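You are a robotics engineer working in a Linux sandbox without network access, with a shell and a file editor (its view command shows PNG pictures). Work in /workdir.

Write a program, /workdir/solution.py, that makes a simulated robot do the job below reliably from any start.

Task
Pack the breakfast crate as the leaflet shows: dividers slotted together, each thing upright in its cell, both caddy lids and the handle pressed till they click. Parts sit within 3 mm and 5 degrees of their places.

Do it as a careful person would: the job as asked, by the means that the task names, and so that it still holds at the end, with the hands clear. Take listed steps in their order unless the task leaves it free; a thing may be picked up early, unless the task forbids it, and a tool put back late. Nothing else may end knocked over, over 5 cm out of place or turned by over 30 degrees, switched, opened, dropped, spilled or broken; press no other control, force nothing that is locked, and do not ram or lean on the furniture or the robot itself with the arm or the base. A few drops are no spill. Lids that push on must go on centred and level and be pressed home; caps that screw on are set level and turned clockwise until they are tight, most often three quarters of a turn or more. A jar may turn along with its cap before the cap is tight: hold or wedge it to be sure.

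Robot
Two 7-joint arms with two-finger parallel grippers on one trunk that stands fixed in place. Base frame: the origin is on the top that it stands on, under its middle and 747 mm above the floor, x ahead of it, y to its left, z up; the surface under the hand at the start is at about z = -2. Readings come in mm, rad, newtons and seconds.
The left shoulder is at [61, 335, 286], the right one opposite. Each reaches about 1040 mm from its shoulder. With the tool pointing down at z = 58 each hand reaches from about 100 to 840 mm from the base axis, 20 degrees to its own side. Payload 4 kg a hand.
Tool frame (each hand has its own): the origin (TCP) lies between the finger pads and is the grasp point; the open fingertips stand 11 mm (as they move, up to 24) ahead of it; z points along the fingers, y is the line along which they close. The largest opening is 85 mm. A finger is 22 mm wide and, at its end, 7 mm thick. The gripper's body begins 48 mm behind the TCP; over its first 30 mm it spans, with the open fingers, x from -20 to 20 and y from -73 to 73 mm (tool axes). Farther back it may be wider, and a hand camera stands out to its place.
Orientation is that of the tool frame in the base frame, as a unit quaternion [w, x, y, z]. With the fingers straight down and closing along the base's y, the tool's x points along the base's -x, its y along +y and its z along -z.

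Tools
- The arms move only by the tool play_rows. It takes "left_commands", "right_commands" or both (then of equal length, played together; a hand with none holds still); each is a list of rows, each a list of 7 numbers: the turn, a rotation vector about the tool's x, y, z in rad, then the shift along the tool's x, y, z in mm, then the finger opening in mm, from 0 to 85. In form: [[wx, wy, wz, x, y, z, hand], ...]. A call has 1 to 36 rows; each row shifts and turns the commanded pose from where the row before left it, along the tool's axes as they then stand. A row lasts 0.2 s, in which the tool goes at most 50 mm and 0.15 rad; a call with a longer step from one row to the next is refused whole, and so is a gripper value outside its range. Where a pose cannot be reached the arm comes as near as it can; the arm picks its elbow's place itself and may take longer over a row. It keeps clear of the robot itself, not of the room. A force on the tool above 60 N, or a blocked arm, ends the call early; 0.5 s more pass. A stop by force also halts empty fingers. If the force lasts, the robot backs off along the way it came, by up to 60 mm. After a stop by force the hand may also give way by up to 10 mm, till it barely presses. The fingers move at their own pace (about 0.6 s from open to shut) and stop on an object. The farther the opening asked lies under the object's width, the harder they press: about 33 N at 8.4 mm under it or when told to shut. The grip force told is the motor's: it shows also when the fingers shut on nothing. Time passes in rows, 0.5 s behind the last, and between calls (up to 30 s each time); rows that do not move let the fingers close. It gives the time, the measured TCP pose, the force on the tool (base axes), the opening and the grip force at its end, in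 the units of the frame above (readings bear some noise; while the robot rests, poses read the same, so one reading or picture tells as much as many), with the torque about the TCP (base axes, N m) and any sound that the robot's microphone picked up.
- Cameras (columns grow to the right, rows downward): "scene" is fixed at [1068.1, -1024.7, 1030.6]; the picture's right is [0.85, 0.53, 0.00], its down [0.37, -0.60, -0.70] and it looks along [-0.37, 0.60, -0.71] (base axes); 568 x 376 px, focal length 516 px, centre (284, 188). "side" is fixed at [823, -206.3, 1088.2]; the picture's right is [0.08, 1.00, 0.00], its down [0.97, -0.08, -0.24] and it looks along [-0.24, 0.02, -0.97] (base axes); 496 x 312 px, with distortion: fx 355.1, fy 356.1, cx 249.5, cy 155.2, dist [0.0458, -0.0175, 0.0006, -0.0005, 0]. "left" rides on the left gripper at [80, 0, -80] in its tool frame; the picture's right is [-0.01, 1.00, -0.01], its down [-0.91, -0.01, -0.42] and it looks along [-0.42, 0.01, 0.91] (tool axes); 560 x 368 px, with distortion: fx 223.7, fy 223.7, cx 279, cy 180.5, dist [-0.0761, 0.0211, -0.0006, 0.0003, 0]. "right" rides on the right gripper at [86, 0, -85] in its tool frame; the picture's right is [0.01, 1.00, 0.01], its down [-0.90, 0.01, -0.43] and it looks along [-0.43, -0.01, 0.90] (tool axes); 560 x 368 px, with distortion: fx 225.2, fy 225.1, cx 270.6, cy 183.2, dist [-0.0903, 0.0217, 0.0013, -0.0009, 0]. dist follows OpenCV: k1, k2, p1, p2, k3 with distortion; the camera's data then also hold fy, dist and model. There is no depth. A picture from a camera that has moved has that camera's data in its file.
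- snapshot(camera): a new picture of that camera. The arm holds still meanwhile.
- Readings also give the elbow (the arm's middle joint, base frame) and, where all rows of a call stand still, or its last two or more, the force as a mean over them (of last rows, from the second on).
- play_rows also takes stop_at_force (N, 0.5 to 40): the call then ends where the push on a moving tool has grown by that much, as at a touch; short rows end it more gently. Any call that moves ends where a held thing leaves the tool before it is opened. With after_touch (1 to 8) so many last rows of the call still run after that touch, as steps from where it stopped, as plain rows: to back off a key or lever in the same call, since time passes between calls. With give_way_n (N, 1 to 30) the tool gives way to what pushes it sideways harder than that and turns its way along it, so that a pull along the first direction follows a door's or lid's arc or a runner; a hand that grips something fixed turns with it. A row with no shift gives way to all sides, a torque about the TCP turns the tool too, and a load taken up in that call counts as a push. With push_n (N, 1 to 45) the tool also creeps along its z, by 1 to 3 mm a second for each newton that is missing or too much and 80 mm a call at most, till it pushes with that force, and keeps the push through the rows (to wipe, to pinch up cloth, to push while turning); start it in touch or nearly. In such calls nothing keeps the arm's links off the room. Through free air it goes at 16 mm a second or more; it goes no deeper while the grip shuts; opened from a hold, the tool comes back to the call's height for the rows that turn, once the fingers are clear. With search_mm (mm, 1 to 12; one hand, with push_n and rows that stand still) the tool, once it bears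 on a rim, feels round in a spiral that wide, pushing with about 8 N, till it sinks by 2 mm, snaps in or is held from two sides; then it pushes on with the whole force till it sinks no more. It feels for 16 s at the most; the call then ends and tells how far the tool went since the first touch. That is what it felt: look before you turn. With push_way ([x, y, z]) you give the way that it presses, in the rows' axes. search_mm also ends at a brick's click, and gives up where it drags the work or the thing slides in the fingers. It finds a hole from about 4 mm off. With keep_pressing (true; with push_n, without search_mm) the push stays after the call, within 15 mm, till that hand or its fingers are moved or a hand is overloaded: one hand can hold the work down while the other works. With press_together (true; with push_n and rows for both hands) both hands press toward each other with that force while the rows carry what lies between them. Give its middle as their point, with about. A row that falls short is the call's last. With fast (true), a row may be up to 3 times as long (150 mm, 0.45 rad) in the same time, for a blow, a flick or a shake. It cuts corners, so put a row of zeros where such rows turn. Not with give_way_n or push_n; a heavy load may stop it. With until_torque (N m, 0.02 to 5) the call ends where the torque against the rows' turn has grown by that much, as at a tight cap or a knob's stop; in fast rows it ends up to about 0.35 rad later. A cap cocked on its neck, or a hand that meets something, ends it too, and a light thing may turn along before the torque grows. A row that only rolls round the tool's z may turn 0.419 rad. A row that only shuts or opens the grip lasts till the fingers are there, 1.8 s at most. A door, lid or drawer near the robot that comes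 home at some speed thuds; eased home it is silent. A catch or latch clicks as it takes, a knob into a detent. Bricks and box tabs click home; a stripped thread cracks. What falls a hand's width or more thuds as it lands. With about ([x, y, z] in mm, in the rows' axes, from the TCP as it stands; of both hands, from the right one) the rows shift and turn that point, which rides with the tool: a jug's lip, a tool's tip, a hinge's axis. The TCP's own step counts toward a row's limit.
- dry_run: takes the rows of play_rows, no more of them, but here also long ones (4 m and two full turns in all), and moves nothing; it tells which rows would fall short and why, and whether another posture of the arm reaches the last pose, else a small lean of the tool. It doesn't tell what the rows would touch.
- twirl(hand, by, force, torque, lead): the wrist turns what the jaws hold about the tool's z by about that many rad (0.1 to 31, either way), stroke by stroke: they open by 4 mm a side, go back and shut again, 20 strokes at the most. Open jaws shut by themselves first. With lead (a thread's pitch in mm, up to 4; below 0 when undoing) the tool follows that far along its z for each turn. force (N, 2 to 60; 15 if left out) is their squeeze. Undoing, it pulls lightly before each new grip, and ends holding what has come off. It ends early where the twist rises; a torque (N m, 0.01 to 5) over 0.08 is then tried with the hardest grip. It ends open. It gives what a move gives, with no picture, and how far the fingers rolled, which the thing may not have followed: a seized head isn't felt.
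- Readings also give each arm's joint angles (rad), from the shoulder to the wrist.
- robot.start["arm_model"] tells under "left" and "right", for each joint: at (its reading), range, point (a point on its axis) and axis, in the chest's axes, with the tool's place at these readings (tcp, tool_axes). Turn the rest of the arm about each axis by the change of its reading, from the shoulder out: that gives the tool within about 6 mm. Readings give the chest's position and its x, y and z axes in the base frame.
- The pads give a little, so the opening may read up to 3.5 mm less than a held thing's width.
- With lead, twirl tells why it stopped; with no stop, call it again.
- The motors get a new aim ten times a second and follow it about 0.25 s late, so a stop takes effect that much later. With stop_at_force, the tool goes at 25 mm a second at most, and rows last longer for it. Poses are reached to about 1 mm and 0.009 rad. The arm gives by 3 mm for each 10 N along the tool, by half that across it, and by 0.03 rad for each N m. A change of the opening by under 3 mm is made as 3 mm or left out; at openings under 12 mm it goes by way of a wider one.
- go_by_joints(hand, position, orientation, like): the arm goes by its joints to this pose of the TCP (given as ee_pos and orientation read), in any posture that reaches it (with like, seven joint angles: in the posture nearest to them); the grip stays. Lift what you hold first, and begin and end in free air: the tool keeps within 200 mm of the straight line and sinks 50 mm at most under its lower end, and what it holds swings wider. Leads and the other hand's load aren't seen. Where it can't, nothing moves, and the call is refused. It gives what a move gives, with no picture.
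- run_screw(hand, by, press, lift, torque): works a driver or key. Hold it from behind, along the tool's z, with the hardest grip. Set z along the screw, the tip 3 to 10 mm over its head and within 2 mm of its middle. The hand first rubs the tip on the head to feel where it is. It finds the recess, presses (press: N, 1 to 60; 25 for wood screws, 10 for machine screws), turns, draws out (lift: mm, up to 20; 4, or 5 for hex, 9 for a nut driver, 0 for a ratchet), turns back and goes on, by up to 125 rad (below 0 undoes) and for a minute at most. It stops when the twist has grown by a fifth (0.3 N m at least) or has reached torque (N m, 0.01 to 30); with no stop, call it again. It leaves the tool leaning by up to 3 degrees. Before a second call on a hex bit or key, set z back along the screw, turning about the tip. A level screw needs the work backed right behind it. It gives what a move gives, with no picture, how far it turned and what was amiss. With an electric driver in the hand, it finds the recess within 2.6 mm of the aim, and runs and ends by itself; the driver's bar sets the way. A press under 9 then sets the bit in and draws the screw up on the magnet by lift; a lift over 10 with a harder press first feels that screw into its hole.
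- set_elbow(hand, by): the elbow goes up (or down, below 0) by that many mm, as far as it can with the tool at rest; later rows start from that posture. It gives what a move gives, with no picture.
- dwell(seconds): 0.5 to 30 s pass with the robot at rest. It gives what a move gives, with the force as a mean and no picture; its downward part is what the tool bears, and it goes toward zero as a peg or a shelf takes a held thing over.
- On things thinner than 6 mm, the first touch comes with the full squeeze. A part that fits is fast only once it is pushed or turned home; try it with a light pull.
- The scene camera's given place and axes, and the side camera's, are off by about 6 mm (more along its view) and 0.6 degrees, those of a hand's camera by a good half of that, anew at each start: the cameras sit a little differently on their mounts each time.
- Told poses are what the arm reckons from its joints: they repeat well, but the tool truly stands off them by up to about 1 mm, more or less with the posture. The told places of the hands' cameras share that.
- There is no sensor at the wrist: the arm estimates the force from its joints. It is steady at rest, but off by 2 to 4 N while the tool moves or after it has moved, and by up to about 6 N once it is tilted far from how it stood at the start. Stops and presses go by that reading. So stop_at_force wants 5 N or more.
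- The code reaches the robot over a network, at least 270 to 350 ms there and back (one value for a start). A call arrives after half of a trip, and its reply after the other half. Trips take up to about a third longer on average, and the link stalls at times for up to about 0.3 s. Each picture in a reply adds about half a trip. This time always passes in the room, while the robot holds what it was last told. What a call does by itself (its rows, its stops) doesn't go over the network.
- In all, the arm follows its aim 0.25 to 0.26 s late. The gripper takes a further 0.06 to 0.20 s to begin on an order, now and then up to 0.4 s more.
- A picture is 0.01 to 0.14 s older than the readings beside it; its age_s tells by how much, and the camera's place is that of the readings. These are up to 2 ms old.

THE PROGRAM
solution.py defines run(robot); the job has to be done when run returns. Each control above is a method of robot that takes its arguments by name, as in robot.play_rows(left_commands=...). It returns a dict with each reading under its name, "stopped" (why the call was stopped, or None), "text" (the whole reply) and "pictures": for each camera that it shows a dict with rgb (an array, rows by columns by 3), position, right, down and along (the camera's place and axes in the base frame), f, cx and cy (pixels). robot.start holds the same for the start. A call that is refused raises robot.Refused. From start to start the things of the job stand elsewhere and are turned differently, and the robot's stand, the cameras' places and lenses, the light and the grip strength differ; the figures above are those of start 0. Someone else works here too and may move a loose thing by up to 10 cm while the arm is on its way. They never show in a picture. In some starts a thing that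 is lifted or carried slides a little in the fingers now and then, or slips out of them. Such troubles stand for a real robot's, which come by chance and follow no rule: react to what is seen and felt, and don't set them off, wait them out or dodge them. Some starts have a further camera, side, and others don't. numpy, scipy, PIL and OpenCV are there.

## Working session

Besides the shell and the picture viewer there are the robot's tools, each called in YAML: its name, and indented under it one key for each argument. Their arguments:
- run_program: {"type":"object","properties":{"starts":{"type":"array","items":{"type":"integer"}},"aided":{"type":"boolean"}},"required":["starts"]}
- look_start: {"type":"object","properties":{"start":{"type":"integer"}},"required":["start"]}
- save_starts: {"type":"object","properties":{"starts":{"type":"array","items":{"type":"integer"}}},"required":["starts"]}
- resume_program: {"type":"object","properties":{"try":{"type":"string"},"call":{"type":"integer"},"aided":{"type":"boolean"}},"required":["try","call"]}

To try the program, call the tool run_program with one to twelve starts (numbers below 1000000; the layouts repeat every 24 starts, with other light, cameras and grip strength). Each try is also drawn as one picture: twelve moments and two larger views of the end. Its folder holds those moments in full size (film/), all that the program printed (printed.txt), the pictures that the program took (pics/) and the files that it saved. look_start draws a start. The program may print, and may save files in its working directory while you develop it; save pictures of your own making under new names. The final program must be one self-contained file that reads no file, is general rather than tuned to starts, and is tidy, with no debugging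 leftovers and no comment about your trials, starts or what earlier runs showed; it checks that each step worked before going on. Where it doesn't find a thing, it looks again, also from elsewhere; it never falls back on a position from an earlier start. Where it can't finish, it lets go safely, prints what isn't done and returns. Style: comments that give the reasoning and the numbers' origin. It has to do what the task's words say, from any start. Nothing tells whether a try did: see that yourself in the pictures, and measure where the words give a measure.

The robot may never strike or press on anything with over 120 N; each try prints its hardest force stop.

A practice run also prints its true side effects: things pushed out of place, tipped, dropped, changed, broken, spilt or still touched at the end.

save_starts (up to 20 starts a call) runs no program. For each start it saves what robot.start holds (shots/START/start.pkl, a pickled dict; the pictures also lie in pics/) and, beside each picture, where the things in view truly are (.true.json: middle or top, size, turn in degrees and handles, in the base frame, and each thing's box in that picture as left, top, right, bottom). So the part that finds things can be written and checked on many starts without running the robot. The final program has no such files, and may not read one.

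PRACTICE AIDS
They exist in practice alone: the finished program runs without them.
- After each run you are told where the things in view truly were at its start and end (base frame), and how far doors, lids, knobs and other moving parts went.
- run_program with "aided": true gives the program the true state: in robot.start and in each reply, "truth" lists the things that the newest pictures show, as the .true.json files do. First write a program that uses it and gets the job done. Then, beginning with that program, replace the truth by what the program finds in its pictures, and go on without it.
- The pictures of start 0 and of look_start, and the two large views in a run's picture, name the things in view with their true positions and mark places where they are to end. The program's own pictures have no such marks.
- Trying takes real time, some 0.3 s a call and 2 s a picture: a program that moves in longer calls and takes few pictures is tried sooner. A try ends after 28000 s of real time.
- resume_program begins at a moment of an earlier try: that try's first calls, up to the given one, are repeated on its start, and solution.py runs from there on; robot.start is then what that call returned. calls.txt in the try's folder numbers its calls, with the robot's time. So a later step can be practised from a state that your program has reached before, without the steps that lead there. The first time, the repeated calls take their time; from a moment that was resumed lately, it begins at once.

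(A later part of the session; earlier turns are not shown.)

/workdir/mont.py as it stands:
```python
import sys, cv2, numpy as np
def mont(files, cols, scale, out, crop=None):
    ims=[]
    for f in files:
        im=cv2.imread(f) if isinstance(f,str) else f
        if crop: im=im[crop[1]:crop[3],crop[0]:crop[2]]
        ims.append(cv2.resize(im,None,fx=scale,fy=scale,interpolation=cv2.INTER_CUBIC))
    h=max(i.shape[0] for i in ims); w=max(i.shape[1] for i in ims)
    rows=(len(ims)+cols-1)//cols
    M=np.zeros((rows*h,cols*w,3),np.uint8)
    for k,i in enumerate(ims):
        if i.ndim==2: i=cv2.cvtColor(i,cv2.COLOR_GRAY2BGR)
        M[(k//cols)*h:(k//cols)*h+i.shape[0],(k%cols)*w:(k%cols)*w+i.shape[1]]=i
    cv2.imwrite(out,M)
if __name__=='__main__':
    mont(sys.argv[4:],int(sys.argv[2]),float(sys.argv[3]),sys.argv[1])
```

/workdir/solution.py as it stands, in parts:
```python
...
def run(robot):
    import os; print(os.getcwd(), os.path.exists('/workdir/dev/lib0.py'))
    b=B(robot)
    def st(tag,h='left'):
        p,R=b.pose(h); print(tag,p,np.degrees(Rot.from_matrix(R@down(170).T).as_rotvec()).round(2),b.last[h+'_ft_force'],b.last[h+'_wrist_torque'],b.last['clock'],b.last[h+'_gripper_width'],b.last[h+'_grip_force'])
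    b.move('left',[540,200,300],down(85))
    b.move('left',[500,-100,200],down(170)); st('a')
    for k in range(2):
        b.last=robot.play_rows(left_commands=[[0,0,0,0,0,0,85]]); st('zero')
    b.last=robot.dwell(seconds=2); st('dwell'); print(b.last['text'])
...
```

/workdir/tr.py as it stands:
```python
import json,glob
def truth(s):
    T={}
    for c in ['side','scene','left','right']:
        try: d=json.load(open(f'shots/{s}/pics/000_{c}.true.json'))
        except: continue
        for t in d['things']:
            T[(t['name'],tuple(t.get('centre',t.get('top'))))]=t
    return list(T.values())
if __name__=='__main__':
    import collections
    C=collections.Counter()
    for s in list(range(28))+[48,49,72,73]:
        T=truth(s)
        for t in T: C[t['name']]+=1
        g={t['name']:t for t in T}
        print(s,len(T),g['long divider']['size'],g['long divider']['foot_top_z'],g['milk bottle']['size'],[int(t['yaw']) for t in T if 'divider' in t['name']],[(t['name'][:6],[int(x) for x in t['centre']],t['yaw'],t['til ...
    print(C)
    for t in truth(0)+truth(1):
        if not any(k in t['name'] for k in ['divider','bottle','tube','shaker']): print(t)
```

View /workdir/v/a.png

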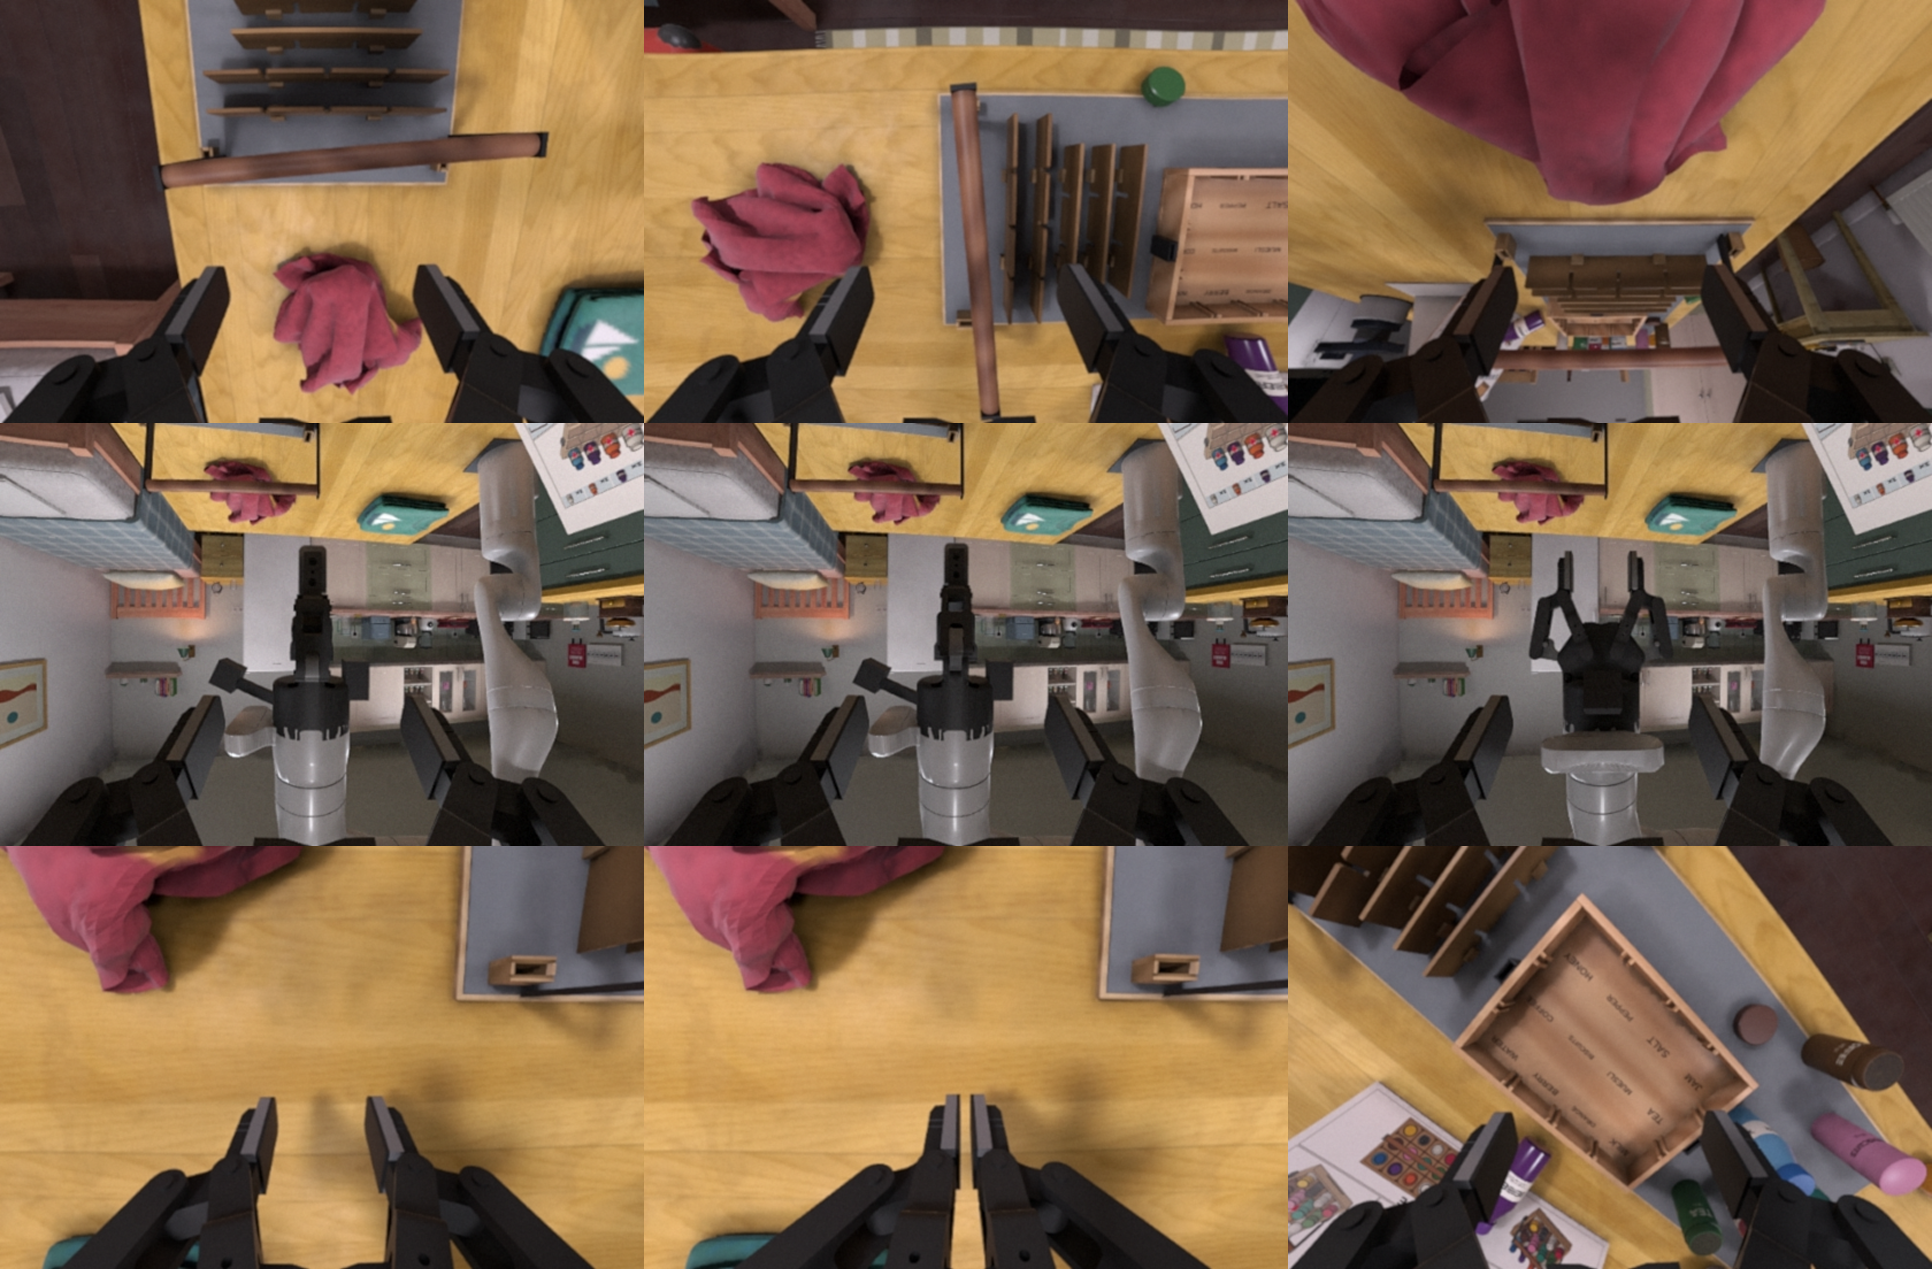

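```bash
cd /workdir; sed -n 33,53p runs/004_start0/printed.txt | cut -c1-100; cat > dev/cam0.py <<'EOF'
import numpy as np, cv2, pickle
def proj(p,P):
    R=np.array([p['right'],p['down'],p['along']]); q=(P-p['position'])@R.T
    x,y=q[...,0]/q[...,2],q[...,1]/q[...,2]
    k1,k2,p1,p2,_=p.get('dist',[0]*5); r=x*x+y*y; s=1+k1*r+k2*r*r
    return np.stack([p['cx']+p['f']*(x*s+2*p1*x*y+p2*(r+2*x*x)),p['cy']+p.get('fy',p['f'])*(y*s+p1*(r+2*y*y)+2*p2*x*y)],-1)
def rect(p,o,ex,ey,xr,yr,sc,grid=10,gain=1):
    xs=np.arange(xr[0],xr[1],1/sc); ys=np.arange(yr[0],yr[1],1/sc)
    P=np.array(o)+xs[None,:,None]*np.array(ex)+ys[:,None,None]*np.array(ey)
    uv=proj(p,P).astype('f')
    im=cv2.remap(p['rgb'][...,::-1].copy(),uv[...,0],uv[...,1],cv2.INTER_CUBIC)
    im=(255*(im/255.)**(1/gain)).astype(np.uint8)
    if grid:
        for x in range(int(np.ceil(xr[0]/grid))*grid,xr[1],grid):
            for y in range(int(np.ceil(yr[0]/grid))*grid,yr[1],grid):
                cv2.circle(im,(int((x-xr[0])*sc),int((y-yr[0])*sc)),2 if x%50==0 and y%50==0 else 1,(0,0,255) if x==0 or y==0 else (0,255,0),-1)
    return im
def pics(run): return [list(r['pictures'].values())[0] for r in pickle.load(open(f'/workdir/runs/{run}/log.pkl','rb'))]
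EOF
python3 - <<'EOF'
import sys; sys.path[:0]=['dev','.']
from cam0 import *; from mont import mont
P=pics('004_start0')
a=rect(P[24],[450.7,99,301],[1,0,0],[0,0,-1],(-60,120),(-220,40),3,gain=2)
b=rect(P[25],[449.7,100.4,299.5],[1,0,0],[0,0,-1],(-90,90),(-220,40),3,gain=2)
mont([a,b],2,1,'v/a.png')
EOF
```

```text
x.3 [ 501.  -101.1  198.3] [ 0.36  0.2  -0.21] [-0.1, -0.8, 1.8] [-0.12, 0.14, -0.14] 16.1 85.1 0.2
y-.5 [ 502.  -100.4  198.2] [ 0.36  0.2  -0.21] [1.6, -1.9, 1.8] [0.07, 0.38, -0.22] 17.1 85.1 0.0
y-.5 [501.2 -99.6 197.9] [ 0.36  0.2  -0.21] [0.5, -0.2, 2.7] [-0.16, 0.13, -0.13] 18.1 85.1 0.1
y-.5 [501.2 -99.6 198. ] [ 0.36  0.2  -0.21] [0.5, -0.3, 2.7] [-0.15, 0.15, -0.11] 19.2 85.1 0.1
y-.5 [501.7 -98.1 197.9] [ 0.36  0.2  -0.21] [0.2, -1.4, 0.9] [0.09, 0.12, -0.1] 20.3 85.1 0.0
y-.5 [501.6 -98.3 198.1] [ 0.36  0.2  -0.21] [0.3, -1.4, 0.9] [0.07, 0.13, -0.11] 21.3 85.1 0.1
rz [501.5 -98.3 198. ] [ 0.36  0.2  -0.21] [0.2, -1.4, 1.0] [0.08, 0.13, -0.11] 22.4 85.1 0.0
rz [501.5 -98.3 198. ] [ 0.36  0.2  -0.21] [0.3, -1.3, 1.0] [0.06, 0.13, -0.12] 23.4 85.1 0.1
rz [501.6 -98.3 198. ] [ 0.36  0.2  -0.78] [-0.2, -1.1, 2.2] [0.04, 0.13, -0.05] 24.4 85.1 0.0
rz [501.6 -98.3 198. ] [ 0.37  0.31 -0.67] [-0.1, -1.1, 2.2] [0.04, 0.13, -0.05] 25.4 85.1 0.0
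z5 [501.5 -98.2 192.9] [ 0.37  0.31 -0.67] [-2.4, 0.2, 1.7] [-0.21, -0.11, -0.09] 26.4 85.1 0.1
z5 [501.7 -98.6 188.4] [ 0.36  0.2  -0.67] [1.5, -2.0, 0.4] [0.07, 0.33, -0.03] 27.5 85.1 0.0
z5 [501.3 -97.8 183.3] [ 0.36  0.2  -0.67] [0.8, -0.6, 1.0] [-0.06, 0.27, 0.02] 28.6 85.1 0.0
z5 [501.5 -98.3 178.6] [ 0.36  0.2  -0.67] [0.3, -1.0, 0.8] [0.1, 0.21, 0.04] 29.6 85.1 0.0
z30 [501.6 -98.2 148.4] [ 0.36  0.2  -0.67] [-1.8, -2.1, 2.4] [0.19, -0.18, 0.18] 31.7 85.1 0.0
move left [ 500. -100.  150.] err [ 0.  -0.1 -0.1] [-0.11  0.01 -0.21] None [] 0.6 1 32.7 [0.831, 0.
move left [ 500. -100.  150.] err [ 0.2 -0.1 -0.4] [-0.11  0.01 -0.21] None [] 0.74 1 33.8 [0.831, 0
move left [ 500. -100.  150.] err [ 0.3 -0.1  0.6] [-0.11  0.01  0.24] None [] 0.61 1 34.8 [0.833, 0
move left [ 500. -100.  150.] err [-0.5  0.6 -0.1] [-0.11  0.01  0.24] None [] 0.65 1 35.9 [0.833, 0
move left [ 500. -100.  150.] err [ 0.2 -0.6 -0.3] [ 0.2  -0.36 -0.21] None [] 0.6 1 37.0 [0.838, 0.
snap 0 left 0.71
```

View /workdir/v/a.png

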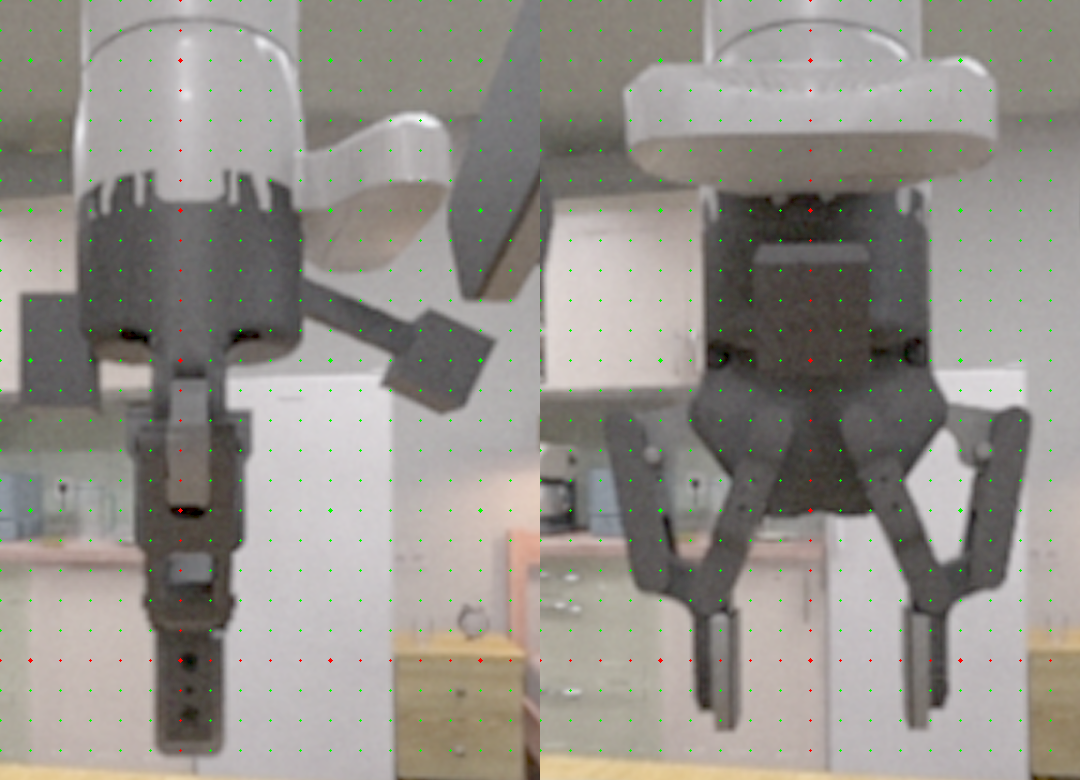

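```bash
cd /workdir; python3 - <<'EOF'
import sys; sys.path[:0]=['dev','.']
from cam0 import *; from mont import mont
P=pics('004_start0'); Q=pics('003_start0')
a=np.radians(-10); ex=np.array([-np.sin(a),np.cos(a),0]); ey=np.array([np.cos(a),np.sin(a),0])
ims=[rect(p,[500,-118,48],ex,ey,(-150,150),(-110,110),3,gain=1.3) for p in (P[1],Q[6],P[4],P[8])]
mont(ims,2,1,'v/a.png')
EOF
```

```text
(no output)
```

View /workdir/v/a.png

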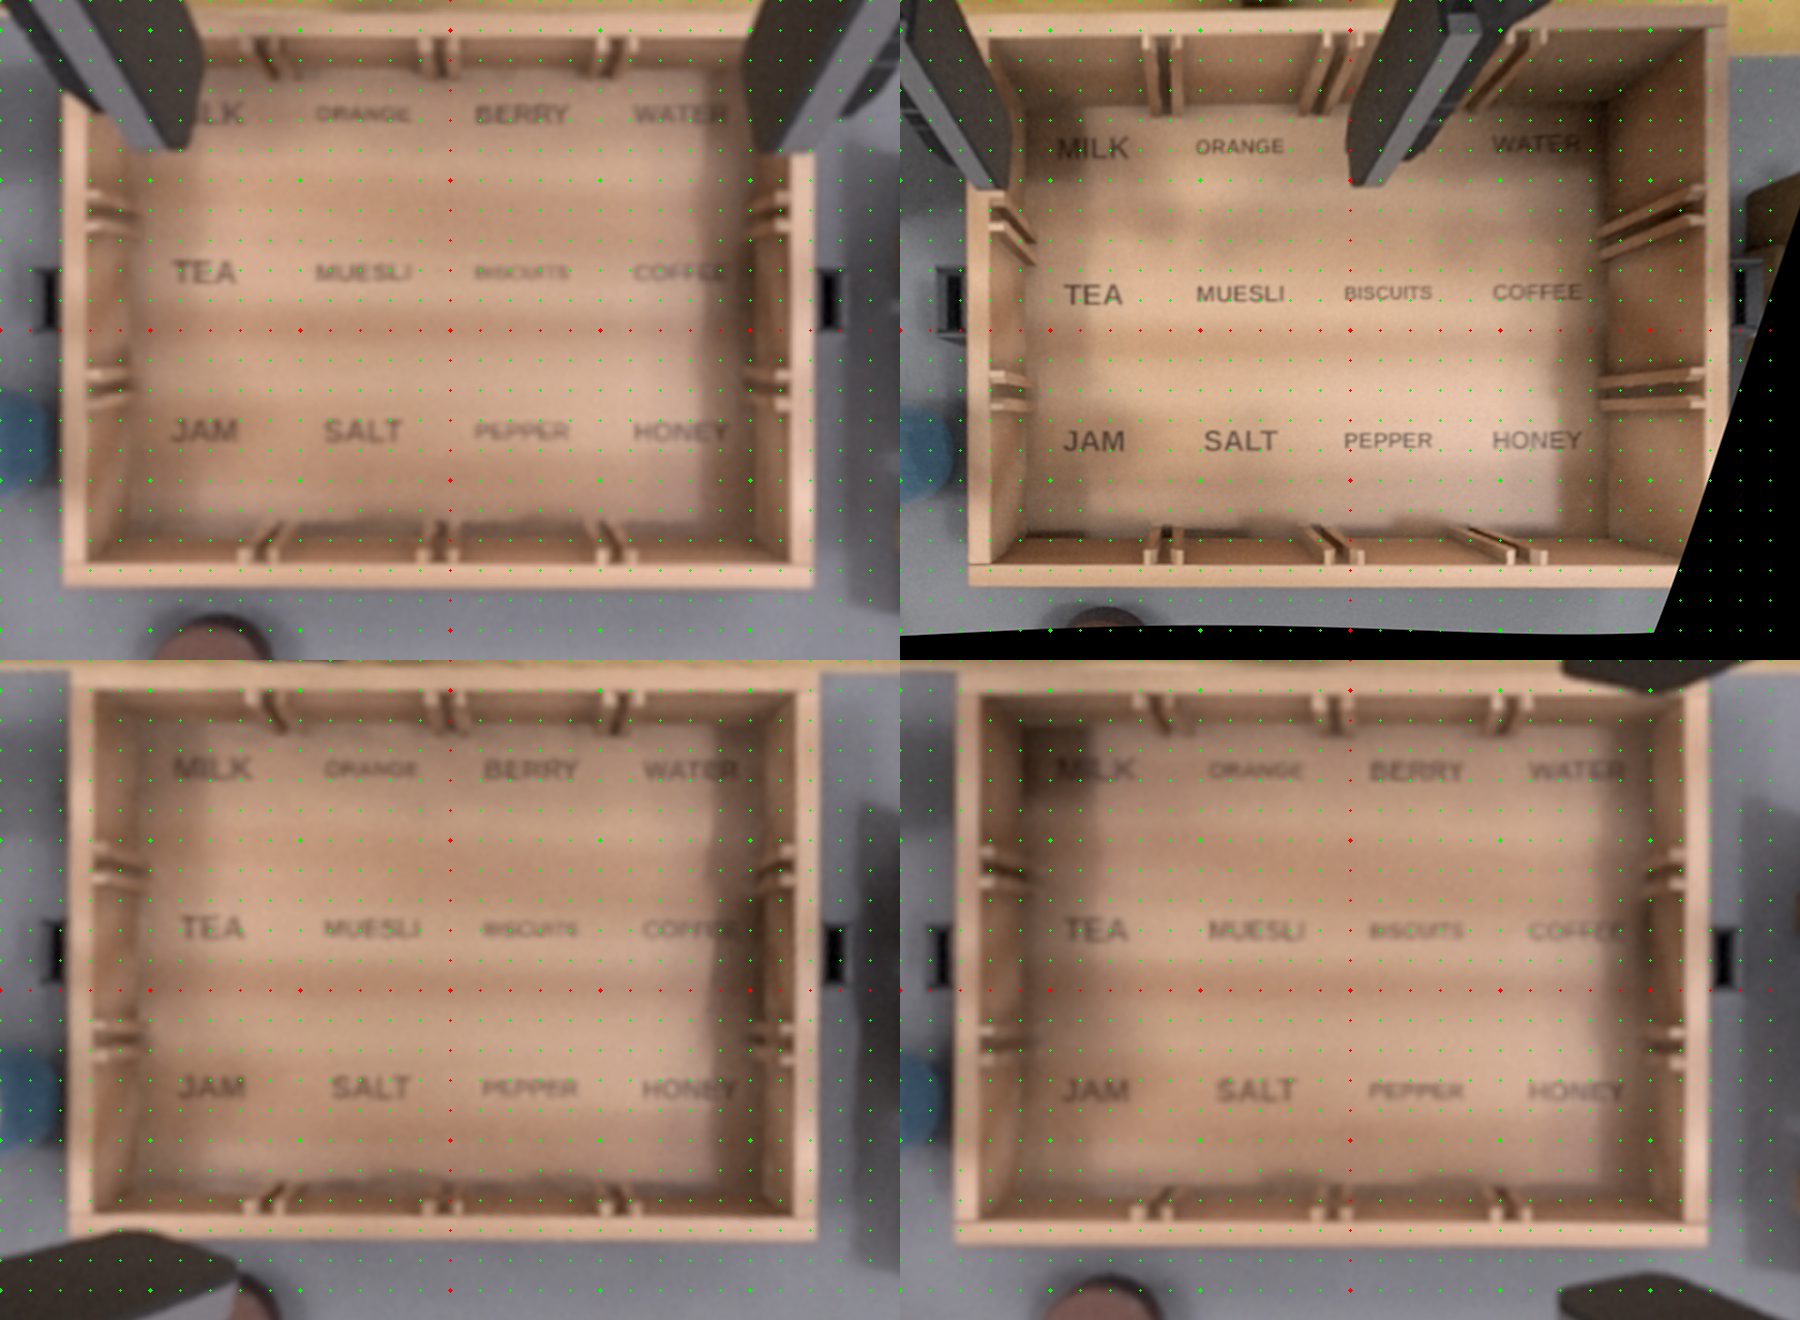

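```bash
cd /workdir; mkdir -p src; cat > src/a_geom.py <<'EOF'
import copy
import itertools

import cv2
import numpy as np
from scipy import ndimage
from scipy.spatial.transform import Rotation

# ----------------------------------------------------------------------------------------------
# Geometry. Lengths are in mm, angles in rad, everything in the robot's base frame unless said.
# ----------------------------------------------------------------------------------------------

DEG = np.pi / 180
EX, EY, UP = np.eye(3)


def vec(*values):
    return np.array(values, float)


def norm(v):
    return np.sqrt((np.asarray(v) ** 2).sum(-1))


def unit(v):
    return v / (norm(v)[..., None] + 1e-12)


def cross(a, b):
    return a[..., [1, 2, 0]] * b[..., [2, 0, 1]] - a[..., [2, 0, 1]] * b[..., [1, 2, 0]]


def rot(rotvec):
    return cv2.Rodrigues(np.asarray(rotvec, float))[0]


def rotvec(R):
    return Rotation.from_matrix(R).as_rotvec()


def wrap(angle):
    return (angle + np.pi) % (2 * np.pi) - np.pi


def heading(v):
    return np.arctan2(v[1], v[0])


def level(angle):
    return vec(np.cos(angle), np.sin(angle), 0)


def angle_between(a, b):
    return np.arctan2(norm(cross(a, b)), a @ b)


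def turn_onto(a, b):
    """The smallest rotation that takes the direction a onto b."""
    axis = cross(a, b)
    if norm(axis) < 1e-9:
        axis = cross(a, EX if abs(a[0]) < 0.9 else EY)
    return rot(unit(axis) * angle_between(a, b))


class Pose:
    """A rigid placement: axes R (as columns) and origin p."""

    def __init__(self, R=np.eye(3), p=(0, 0, 0)):
        self.R, self.p = R, np.array(p, float)

    def __call__(self, points):
        return np.asarray(points, float) @ self.R.T + self.p

    def __mul__(self, other):
        return Pose(self.R @ other.R, self(other.p))

    def inverse(self):
        return Pose(self.R.T, -self.p @ self.R)

    def local(self, points):
        return (points - self.p) @ self.R

    def shifted(self, by):
        return Pose(self.R, self.p + by)

    def turned(self, R, about):
        return Pose(R @ self.R, about + R @ (self.p - about))

    def toward(self, other, share):
        return Pose(self.R @ rot(share * rotvec(self.R.T @ other.R)), self.p + share * (other.p - self.p))

    def gap(self, other):
        """Distance and angle to another pose."""
        return norm(other.p - self.p), np.arccos(np.clip((np.sum(self.R * other.R) - 1) / 2, -1, 1))

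    @property
    def x(self):
        return self.R[:, 0]

    @property
    def y(self):
        return self.R[:, 1]

    @property
    def z(self):
        return self.R[:, 2]


class Solids:
    """A set of boxes and cylinders; it tells distances and what is hidden behind it."""

    def __init__(self, centre, axes, half, is_round):
        self.centre, self.axes, self.half, self.is_round = centre, axes, half, is_round

    @staticmethod
    def box(x, y, z):
        spans = np.array([x, y, z], float)
        return Solids(spans.mean(1)[None], np.eye(3)[None], np.ptp(spans, axis=1)[None] / 2, np.array([False]))

    @staticmethod
    def rod(a, b, radius):
        a, b = np.asarray(a, float), np.asarray(b, float)
        return Solids((a + b)[None] / 2, turn_onto(UP, unit(b - a))[None],
                      vec(radius, radius, norm(b - a) / 2)[None], np.array([True]))

    @staticmethod
    def join(sets):
        sets = list(sets) or [Solids.box((0, 1), (0, 1), (-9000, -8999))]
        return Solids(*(np.concatenate([getattr(s, key) for s in sets])
                        for key in ("centre", "axes", "half", "is_round")))

    def placed(self, pose, scale=1.0):
        return Solids(pose(self.centre * scale), pose.R @ self.axes, self.half * scale, self.is_round)

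    def only(self, keep):
        return Solids(self.centre[keep], self.axes[keep], self.half[keep], self.is_round[keep])

    def _local(self, points):
        """The points in each solid's axes: three arrays, solids by points."""
        rows = self.axes.transpose(2, 0, 1)
        return (rows @ points.T - (rows * self.centre).sum(-1)[..., None]).astype(np.float32)

    def distances(self, points):
        """Signed distances, solids by points."""
        x, y, z = np.abs(self._local(points))
        half = self.half.astype(np.float32)
        r = self.is_round
        x[r], y[r] = np.hypot(x[r], y[r]), -1e4
        x, y, z = x - half[:, :1], y - half[:, 1:2], z - half[:, 2:]
        outside = np.sqrt(np.maximum(x, 0) ** 2 + np.maximum(y, 0) ** 2 + np.maximum(z, 0) ** 2)
        return outside + np.minimum(np.maximum(np.maximum(x, y), z), 0)

    def distance(self, points):
        return self.distances(np.atleast_2d(points)).min(0, initial=1e4)

    def near(self, points, reach):
        return self.only(self.distances(np.atleast_2d(points)).min(1) < reach)

    def hides(self, points, eye, grow=0.0):
        """For each point: does its line of sight from the eye cross a solid (grown by so much)?"""
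        if not len(points) or not len(self.half):
            return np.zeros(len(points), bool)
        start = self._local(points)
        way = self._local(eye[None]) - start
        way[np.abs(way) < 1e-6] = 1e-6
        half = np.maximum(self.half + grow, 0.01).T[..., None].astype(np.float32)
        middle, spread = -start / way, half / np.abs(way)
        r = self.is_round
        run = way[0, r] ** 2 + way[1, r] ** 2
        nearest = -(start[0, r] * way[0, r] + start[1, r] * way[1, r]) / run
        inside = half[0, r] ** 2 - (start[0, r] * way[1, r] - start[1, r] * way[0, r]) ** 2 / run
        middle[:2, r] = nearest
        spread[:2, r] = np.sign(inside) * np.sqrt(np.abs(inside) / run)
        return (np.maximum((middle - spread).max(0), 0) < np.minimum((middle + spread).min(0), 1)).any(0)


EOF
cat > src/b_hand.py <<'EOF'
# ----------------------------------------------------------------------------------------------
# The hand's shape, in the tool frame. Finger and palm are from the robot's description; linkage,
# camera and wrist were measured in pictures that one hand took of the other.
# ----------------------------------------------------------------------------------------------

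def tip_reach(opening):
    """How far the fingertips stand ahead of the TCP: they swing on 57.5 mm links, 11 (open) to 24 mm."""
    return np.sqrt(57.5 ** 2 - (opening / 2 - 5.5) ** 2) - 33


def hand_solids(opening):
    w, tip = opening / 2, tip_reach(opening)
    parts = [Solids.box((-20, 20), (-22, 22), (-75, -48)),
             Solids.box((-22, 22), (-44, 44), (-102, -68)),
             Solids.rod((0, 0, -100), (0, 0, -200), 39),
             Solids.box((37, 72), (-5, 5), (-127, -100)),
             Solids.box((66, 107), (-15, 15), (-119, -80)),
             Solids.box((30, 84), (-47, 47), (-174, -136))]
    for side in (-1, 1):
        parts += [Solids.box((-11, 11), (side * w, side * (w + 7.5)), (tip - 38, tip)),
                  Solids.box((-8, 8), (side * w, side * (w + 12.5)), (tip - 40, tip - 6)),
                  Solids.box((-14, 14), (side * (w + 2), side * (w + 17)), (tip - 52, tip - 37)),
                  Solids.box((-14, 14), (side * (w + 2), side * (w + 31)), (tip - 58, tip - 43))]
        for width, (y0, z0), (y1, z1) in ((19.5, (13, -77), (w + 7.5, tip - 45)),
                                          (14, (57 + w / 8, -62 - w * 0.6), (w + 25.5, tip - 51))):
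            a, b = vec(0, side * y0, z0), vec(0, side * y1, z1)
            link = Solids.box((-width, width), (-6, 6), (-5, norm(b - a) + 4))
            parts.append(link.placed(Pose(turn_onto(UP, unit(b - a)), a)))
    return Solids.join(parts)


EOF
cat > src/c_view.py <<'EOF'
# ----------------------------------------------------------------------------------------------
# Pictures, and the fitting of a known shape to the edges in them
# ----------------------------------------------------------------------------------------------

class Mount:
    """How a camera truly sits against its told place: a small pose in the camera's own axes."""

    def __init__(self):
        self.error = Pose()


class View:
    """One picture with its camera. `cover` holds those parts of the robot that may be in the way."""

    def __init__(self, picture, mount, cover):
        self.mount, self.cover = mount, cover
        self.told = Pose(np.array([picture["right"], picture["down"], picture["along"]], float).T,
                         picture["position"])
        self.focal = vec(picture["f"], picture.get("fy", picture["f"]))
        self.centre = vec(picture["cx"], picture["cy"]) - 0.5
        self.lens = np.array(picture.get("dist", np.zeros(5)), float)
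        self.rgb = np.asarray(picture["rgb"], np.uint8)
        self.size = vec(*self.rgb.shape[1::-1])
        self._tones = None

    @property
    def pose(self):
        return self.told * self.mount.error

    @property
    def tones(self):
        """Brightness and two colour differences, on a log scale so that shade changes them little."""
        if self._tones is None:
            self._tones = tones_of(cv2.GaussianBlur(self.rgb.astype(np.float32), (0, 0), 0.6))
        return self._tones

    def project(self, points):
        """Pixels of the points, and whether they lie in the picture."""
        q = self.pose.local(points)
        depth = np.maximum(q[..., 2], 1)
        x, y = q[..., 0] / depth, q[..., 1] / depth
        k1, k2, p1, p2, k3 = self.lens
        r = np.minimum(x * x + y * y, 9)
        radial = 1 + r * (k1 + r * (k2 + r * k3))
        pixels = np.stack([x * radial + 2 * p1 * x * y + p2 * (r + 2 * x * x),
                           y * radial + 2 * p2 * x * y + p1 * (r + 2 * y * y)], -1) * self.focal + self.centre
        return pixels, (q[..., 2] > 15) & ((pixels > 3) & (pixels < self.size - 4)).all(-1)

    def sample(self, pixels, image=None):
        pixels = pixels.astype(np.float32)
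        return cv2.remap(self.tones if image is None else image, pixels[..., 0], pixels[..., 1],
                         cv2.INTER_LINEAR, borderMode=cv2.BORDER_REPLICATE)


def tones_of(rgb):
    # The offset of 25 grey levels keeps the grain of dark parts small. Colour counts about twice as
    # much as brightness, since shadows and wood grain have next to none.
    mix = np.array([[1 / 3, 1 / 3, 1 / 3], [1.2, -1.2, 0], [0.5, 0.5, -1.0]], np.float32)
    return np.log(np.asarray(rgb, np.float32) + 25) @ mix.T


class Edges:
    """The edges that one view shows next to the outline of a body."""

    CLEAR = 0.05    # a slope of the tones (per pixel) that is surely an edge: five times the grain

    def __init__(self, body, view, others, reach):
        eye = view.pose.p
        points, tangents = body.outline(eye)
        pixels, seen = view.project(points)
        seen[seen] = ~view.cover.hides(points[seen], eye, 2.5)
        if others is not None:
            seen[seen] = ~others.hides(points[seen], eye, -0.5)
        self.points, self.view = points[seen], view
        self.count = int(seen.sum())
        if not self.count:
            return
        pixels, tangents = pixels[seen], tangents[seen]
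        flow = (view.project(self.points[:, None] + 0.1 * np.eye(3))[0] - pixels[:, None]) / 0.1
        along = unit((flow * tangents[..., None]).sum(1))
        across = along[:, ::-1] * (1, -1)
        self.pixels, self.across = pixels, across
        self.gain = (flow * across[:, None]).sum(-1)       # pixels across the edge for each mm moved
        limit = np.clip(reach * norm(self.gain), 2, 24)[:, None]
        steps = np.arange(-np.ceil(limit.max()) - 1.5, np.ceil(limit.max()) + 1.6, 0.5)
        line = pixels[:, None] + steps[:, None] * across[:, None]
        before, on, after = (view.sample(line + k * along[:, None]) for k in (-1.2, 0, 1.2))
        profile = (before + on + after) / 3
        # What changes along the outline as well is texture or another thing's edge, not this one's.
        slope = norm(profile[:, 2:] - profile[:, :-2])
        drift = norm(after - before)[:, 2:-2] / 2.4
        left, mid, right = slope[:, :-2], slope[:, 1:-1], slope[:, 2:]
        offset = steps[2:-2] + 0.25 * (right - left) / np.maximum(2 * mid - left - right, 1e-6)
        peak = (mid >= left) & (mid > right) & (np.abs(offset) <= limit)
        strength = np.where(peak, np.maximum(mid - 1.5 * drift, 0), 0)
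        strength = strength ** 2 / (strength ** 2 + (self.CLEAR / 2) ** 2)
        best = (strength * mid ** 0.3 * (1 - 0.6 * np.minimum((offset / limit) ** 2, 1))).argmax(1)
        rows = np.arange(self.count)
        self.strength = strength[rows, best]
        self.offset = np.where(self.strength > 0, offset[rows, best], 0)


def robust_step(design, offsets, strength, prior_design, prior_offsets, width):
    """Least squares in which offsets far beyond `width` pixels lose their say (Cauchy weights)."""
    step = np.zeros(design.shape[1])
    for spread in (3 * width, 2 * width, width, width, width):
        weight = strength / (1 + ((offsets - design @ step) / spread) ** 2) ** 2
        step = np.linalg.solve((design.T * weight) @ design + prior_design.T @ prior_design,
                               (design.T * weight) @ offsets + prior_design.T @ prior_offsets)
    return step


def fit(body, views, others=None, reaches=(6, 3, 1.5), free="xyzRPY"):
    """Moves a body onto its edges. `free`: shifts x y z, turns R P Y about these axes, s for size."""
    columns = ["xyzRPYs".index(letter) for letter in free]
    damping = np.diag(vec(0.3, 0.3, 0.3, 12, 12, 12, 60)[columns])
    for reach in reaches:
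        found = [e for e in (Edges(body, view, others, reach) for view in views) if e.count]
        if not found:
            break
        points, gain, offset, strength = (np.concatenate([getattr(e, key) for e in found])
                                          for key in ("points", "gain", "offset", "strength"))
        middle = body.middle
        design = np.column_stack([gain, cross(points - middle, gain), (gain * (points - body.pose.p)).sum(1)])
        step = np.zeros(7)
        step[columns] = robust_step(design[:, columns], offset, strength, damping, np.zeros(len(columns)),
                                    np.maximum(0.4 * reach * norm(gain), 0.9))
        body.pose = body.pose.turned(rot(step[3:6]), middle).shifted(step[:3])
        body.scale *= 1 + step[6]
    return body


def support(body, views, others=None, within=1.0):
    """The share of a body's visible outline that lies on an edge, and how many points were visible."""
    hits = count = 0
    for view in views:
        edges = Edges(body, view, others, 1.5 * within)
        if edges.count:
            width = np.maximum(within * norm(edges.gain), 1.0)
            hits += (edges.strength * np.exp(-0.5 * (edges.offset / width) ** 4)).sum()
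            count += edges.count
    return hits / max(count, 1), count


def calibrate(crate, views, reaches=(8, 5, 3, 1.5, 1.5)):
    """Fits the crate and the cameras' mounts together.

    An error of a hand camera's mount turns with the wrist while the crate stays, so pictures from
    several turns and leans of the wrist tell the two apart. The priors are the told 3.5 mm and 0.35
    degrees, taken three times as firmly because neighbouring edge points err together.
    """
    mounts = list({id(view.mount): view.mount for view in views}.values())
    firmness = 3 / vec(3.5, 3.5, 3.5, *[0.35 * DEG] * 3)
    prior = np.diag(np.concatenate([vec(0.1, 0.1, 0.1, 5, 30)] + [firmness] * len(mounts)))
    for reach in reaches:
        found = [e for e in (Edges(crate, view, None, reach) for view in views) if e.count]
        blocks = []
        for e in found:
            camera, arm = e.view.pose, e.points - crate.pose.p
            block = np.zeros((e.count, len(prior)))
            block[:, :5] = np.column_stack([e.gain, cross(arm, e.gain)[:, 2], (e.gain * arm).sum(1)])
            first = 5 + 6 * mounts.index(e.view.mount)
            block[:, first:first + 3] = -e.gain @ camera.R
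            block[:, first + 3:first + 6] = -cross(e.points - camera.p, e.gain) @ camera.R
            blocks.append(block)
        now = np.concatenate([np.zeros(5)] + [np.r_[m.error.p, rotvec(m.error.R)] for m in mounts])
        step = robust_step(np.concatenate(blocks), np.concatenate([e.offset for e in found]),
                           np.concatenate([e.strength for e in found]), prior, -prior @ now, max(0.4 * reach, 0.9))
        crate.pose = crate.pose.turned(rot(step[3] * UP), crate.pose.p).shifted(step[:3])
        crate.scale *= 1 + step[4]
        for mount, change in zip(mounts, step[5:].reshape(-1, 6)):
            mount.error = mount.error * Pose(rot(change[3:]), change[:3])


EOF
cat > src/d_shapes.py <<'EOF'
class Body:
    def __init__(self, name, shape, pose, scale):
        self.name, self.shape, self.pose, self.scale = name, shape, pose, scale

    def at(self, pose):
        return Body(self.name, self.shape, pose, self.scale)

    def point(self, *local):
        return self.pose(vec(*local) * self.scale)

    @property
    def middle(self):
        return self.point(*self.shape.middle)

    @property
    def solids(self):
        return self.shape.solids.placed(self.pose, self.scale)

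    def outline(self, eye):
        eye = self.pose.local(eye) / self.scale
        points, tangents = self.shape.outline(eye)
        seen = ~self.shape.core.hides(points, eye, -0.3)
        return self.pose(points[seen] * self.scale), tangents[seen] @ self.pose.R.T


def dotted(lines, pitch):
    points, tangents = [], []
    for a, b in np.array(lines, float):
        count = max(int(round(norm(b - a) / pitch)), 1)
        points.append(a + (np.arange(count)[:, None] + 0.5) / count * (b - a))
        tangents.append(np.tile(unit(b - a), (count, 1)))
    return np.concatenate(points), np.concatenate(tangents)


def rectangle(x, y, z):
    corners = [(-x, -y, z), (x, -y, z), (x, y, z), (-x, y, z)]
    return list(zip(corners, corners[1:] + corners[:1]))


class Blocks:
    def __init__(self, solids, lines, middle, pitch=5):
        self.solids = self.core = Solids.join(solids)
        self.edges, self.middle = dotted(lines, pitch), middle

    def outline(self, eye):
        return self.edges

def crate_shape(ix=89,iy=119,w=7,H=42):
    ox,oy=ix+w,iy+w
    solids=[Solids.box((-ox,ox),(-oy,oy),(0,5))]
    lines=rectangle(ox,oy,H)
    for s in (-1,1):
        solids+=[Solids.box((s*ix,s*ox),(-oy,oy),(0,H)),Solids.box((-ox,ox),(s*iy,s*oy),(0,H))]
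        lines+=[((s*ix,y-20,H),(s*ix,y+20,H)) for y in (-90,-30,30,90)]
        lines+=[((x-20,s*iy,H),(x+20,s*iy,H)) for x in (-60,0,60)]
    return Blocks(solids,lines,(0,0,H/2))
EOF
cat > dev/L.py <<'EOF'
import glob,sys,pickle,json,time,os
sys.path[:0]=['/workdir','/workdir/dev']
for f in sorted(glob.glob('/workdir/src/*.py')): exec(compile(open(f).read(),f,'exec'))
from mont import mont
from tr import truth
np.set_printoptions(precision=2,suppress=True,linewidth=170)
def rectv(v,o,ex,ey,xr,yr,sc,grid=10,gain=1):
    xs=np.arange(xr[0],xr[1],1/sc); ys=np.arange(yr[0],yr[1],1/sc)
    P=np.array(o)+xs[None,:,None]*np.array(ex)+ys[:,None,None]*np.array(ey)
    uv=v.project(P)[0].astype('f')
    im=cv2.remap(v.rgb[...,::-1].copy(),uv[...,0],uv[...,1],cv2.INTER_CUBIC)
    im=(255*(im/255.)**(1/gain)).astype(np.uint8)
    if grid:
        for x in range(int(np.ceil(xr[0]/grid))*grid,xr[1],grid):
            for y in range(int(np.ceil(yr[0]/grid))*grid,yr[1],grid):
                cv2.circle(im,(int((x-xr[0])*sc),int((y-yr[0])*sc)),2 if x%(5*grid)==0 and y%(5*grid)==0 else 1,(0,0,255) if x==0 or y==0 else (0,255,0),-1)
    return im
def overlay(v,bodies,sc=2,gain=1.3,others=None,names=False):
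    im=cv2.resize((255*(v.rgb[...,::-1]/255.)**(1/gain)).astype(np.uint8),None,fx=sc,fy=sc,interpolation=cv2.INTER_CUBIC)
    for b in bodies:
        e=Edges(b,v,others(b) if others else None,1.5)
        if not e.count: continue
        for p,o,s in zip(e.pixels,e.offset,e.strength):
            cv2.circle(im,tuple((((p+.5)*sc-.5)*8).astype(int)),7,(0,255,0) if s>.5 and abs(o)<1.2 else (0,0,255),-1,cv2.LINE_AA,3)
        if names: cv2.putText(im,b.name,tuple((e.pixels.mean(0)*sc).astype(int)),0,.45,(0,255,255),1,cv2.LINE_AA)
    return im
EOF
cat > dev/t1.py <<'EOF'
from L import *
from cam0 import pics
st=pickle.load(open('/workdir/shots/0/start.pkl','rb'))
def tool(st,h): q=st[h+'_orientation']; return Pose(Rotation.from_quat(q[1:]+q[:1]).as_matrix(),st[h+'_ee_pos'])
M={h:Mount() for h in ('left','right')}
def mk(p,h):
    rel=View(st['pictures'][h],M[h],None).told.inverse()*tool(st,h)
    v=View(p,M[h],None); v.cover=hand_solids(85).placed(v.told*rel); return v
P=pics('004_start0'); Q=pics('003_start0')
VP=[mk(p,'left') for p in P[:22]]; VQ=[mk(p,'right' if i<9 else 'left') for i,p in enumerate(Q[:16])]
crate=Body('crate',crate_shape(),Pose(rot(-10*DEG*UP),(490,-120,7)),1.)
V=VP[:12]+VQ[5:8]
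calibrate(crate,V)
if __name__=='__main__':
  print(crate.pose.p,heading(crate.pose.x)/DEG,crate.scale,[(m.error.p,rotvec(m.error.R)/DEG) for m in M.values()])
  for v in V:
    c=fit(crate.at(crate.pose),[v],reaches=(1.5,1.5),free='xyzY')
    e=Edges(c,v,None,1.5); L=c.pose.local(e.points)/c.scale
    o=[]
    for ax,val in ((0,96),(0,89),(1,126),(1,119)):
      for s in (-1,1):
        m=(np.abs(L[:,ax]-s*val)<.01)&(e.strength>.5)
        o.append(np.median(e.offset[m]/(e.gain[m]@c.pose.R[:,ax]))*s if m.any() else np.nan)
    print(c.pose.p-crate.pose.p,round((heading(c.pose.x)-heading(crate.pose.x))/DEG,3),np.round(support(c,[v]),2),np.array(o))
EOF
cd dev; python3 t1.py
```

```text
Traceback (most recent call last):
  File "/workdir/dev/t1.py", line 13, in <module>
    calibrate(crate,V)
    ~~~~~~~~~^^^^^^^^^
  File "/workdir/src/c_view.py", line 167, in calibrate
    step = robust_step(np.concatenate(blocks), np.concatenate([e.offset for e in found]),
                       ~~~~~~~~~~~~~~^^^^^^^^
ValueError: need at least one array to concatenate
```

```bash
cd /workdir; python3 - <<'EOF'
import re
s=open('src/c_view.py').read()
s=s.replace("""        self.mount, self.cover = mount, cover
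""","""        self.mount = mount
""").replace("""        self.focal = vec""","""        self.cover = cover.only(cover.distances(self.told.p[None])[:, 0] > 25)      # but for its own housing
        self.focal = vec""")
open('src/c_view.py','w').write(s)
s=open('dev/t1.py').read()
s=s.replace("View(st['pictures'][h],M[h],None)","View(st['pictures'][h],M[h],Solids.join([]))").replace("v=View(p,M[h],None); v.cover=hand_solids(85).placed(v.told*rel); return v","v=View(p,M[h],Solids.join([])); return View(p,M[h],hand_solids(85).placed(v.told*rel))")
open('dev/t1.py','w').write(s)
EOF
cd dev; python3 t1.py
```

```text
[ 487.59 -120.53    4.72] -10.062050324782161 1.0010262095229878 [(array([-0.11,  1.06, -0.53]), array([-0.06,  0.03, -0.14])), (array([1.74, 1.05, 1.25]), array([0.06, 0.31, 0.22]))]
[ 0.6  -0.28  0.07] 0.048 [  0.84 239.  ] [ 0.33  0.08 -1.13 -1.03  0.33  0.11 -0.92 -0.99]
[-0.07 -0.27  0.33] 0.205 [  0.79 229.  ] [ 0.49  0.14 -0.78 -1.16  0.16  0.21 -1.25 -1.07]
[-0.12  0.4   0.14] -0.061 [  0.86 247.  ] [ 0.75  0.15 -1.11 -0.56  0.24  0.19 -1.22 -1.26]
[-0.21 -0.13 -0.59] -0.048 [  0.81 267.  ] [ 0.42  0.11 -0.54 -1.19  0.52  0.19 -1.05 -1.04]
[-0.42  0.18 -0.39] -0.096 [  0.81 248.  ] [ 0.46  0.17 -0.83 -1.19  0.25  0.22 -1.28 -1.06]
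[ 0.34 -0.04 -0.02] -0.046 [  0.82 283.  ] [ 0.42  0.17 -0.81 -1.32  0.5   0.27 -1.45 -0.96]
[ 0.08 -0.58  0.21] 0.041 [  0.79 231.  ] [ 0.21  0.1  -0.96 -1.37  0.23  0.26 -1.12 -1.02]
[ 0.22 -0.51  0.24] 0.012 [  0.83 269.  ] [ 0.26  0.1  -0.68 -1.09  0.19  0.7  -0.87 -0.98]
[0.88 0.22 0.12] 0.077 [  0.72 263.  ] [ 0.57  0.04 -0.43 -1.58  0.47  0.53 -1.08 -0.9 ]
[-0.06 -0.27  0.31] -0.069 [  0.85 288.  ] [ 0.17  0.07 -0.71 -1.24  0.24  1.39 -0.8  -2.08]
[-0.23  0.11  0.66] 0.073 [  0.78 278.  ] [ 0.15  0.31 -1.01 -1.44  0.09  0.28 -0.92 -1.86]
[0.2  0.2  0.51] 0.018 [  0.81 253.  ] [ 0.15  0.38 -0.97 -1.22  0.07  0.07 -1.08 -1.28]
[0.27 0.31 0.13] 0.083 [  0.9 240. ] [ 0.73  0.08 -0.81 -0.82  0.17  0.11 -0.79 -0.9 ]
[-0.18  0.02  0.21] 0.055 [  0.95 206.  ] [-0.03  0.16 -1.22 -0.35  0.21  0.44 -0.55 -0.43]
[-0.06  0.22 -0.13] 0.066 [  0.93 143.  ] [ 0.18  0.22 -0.45 -0.62   nan  0.43   nan -0.97]
```

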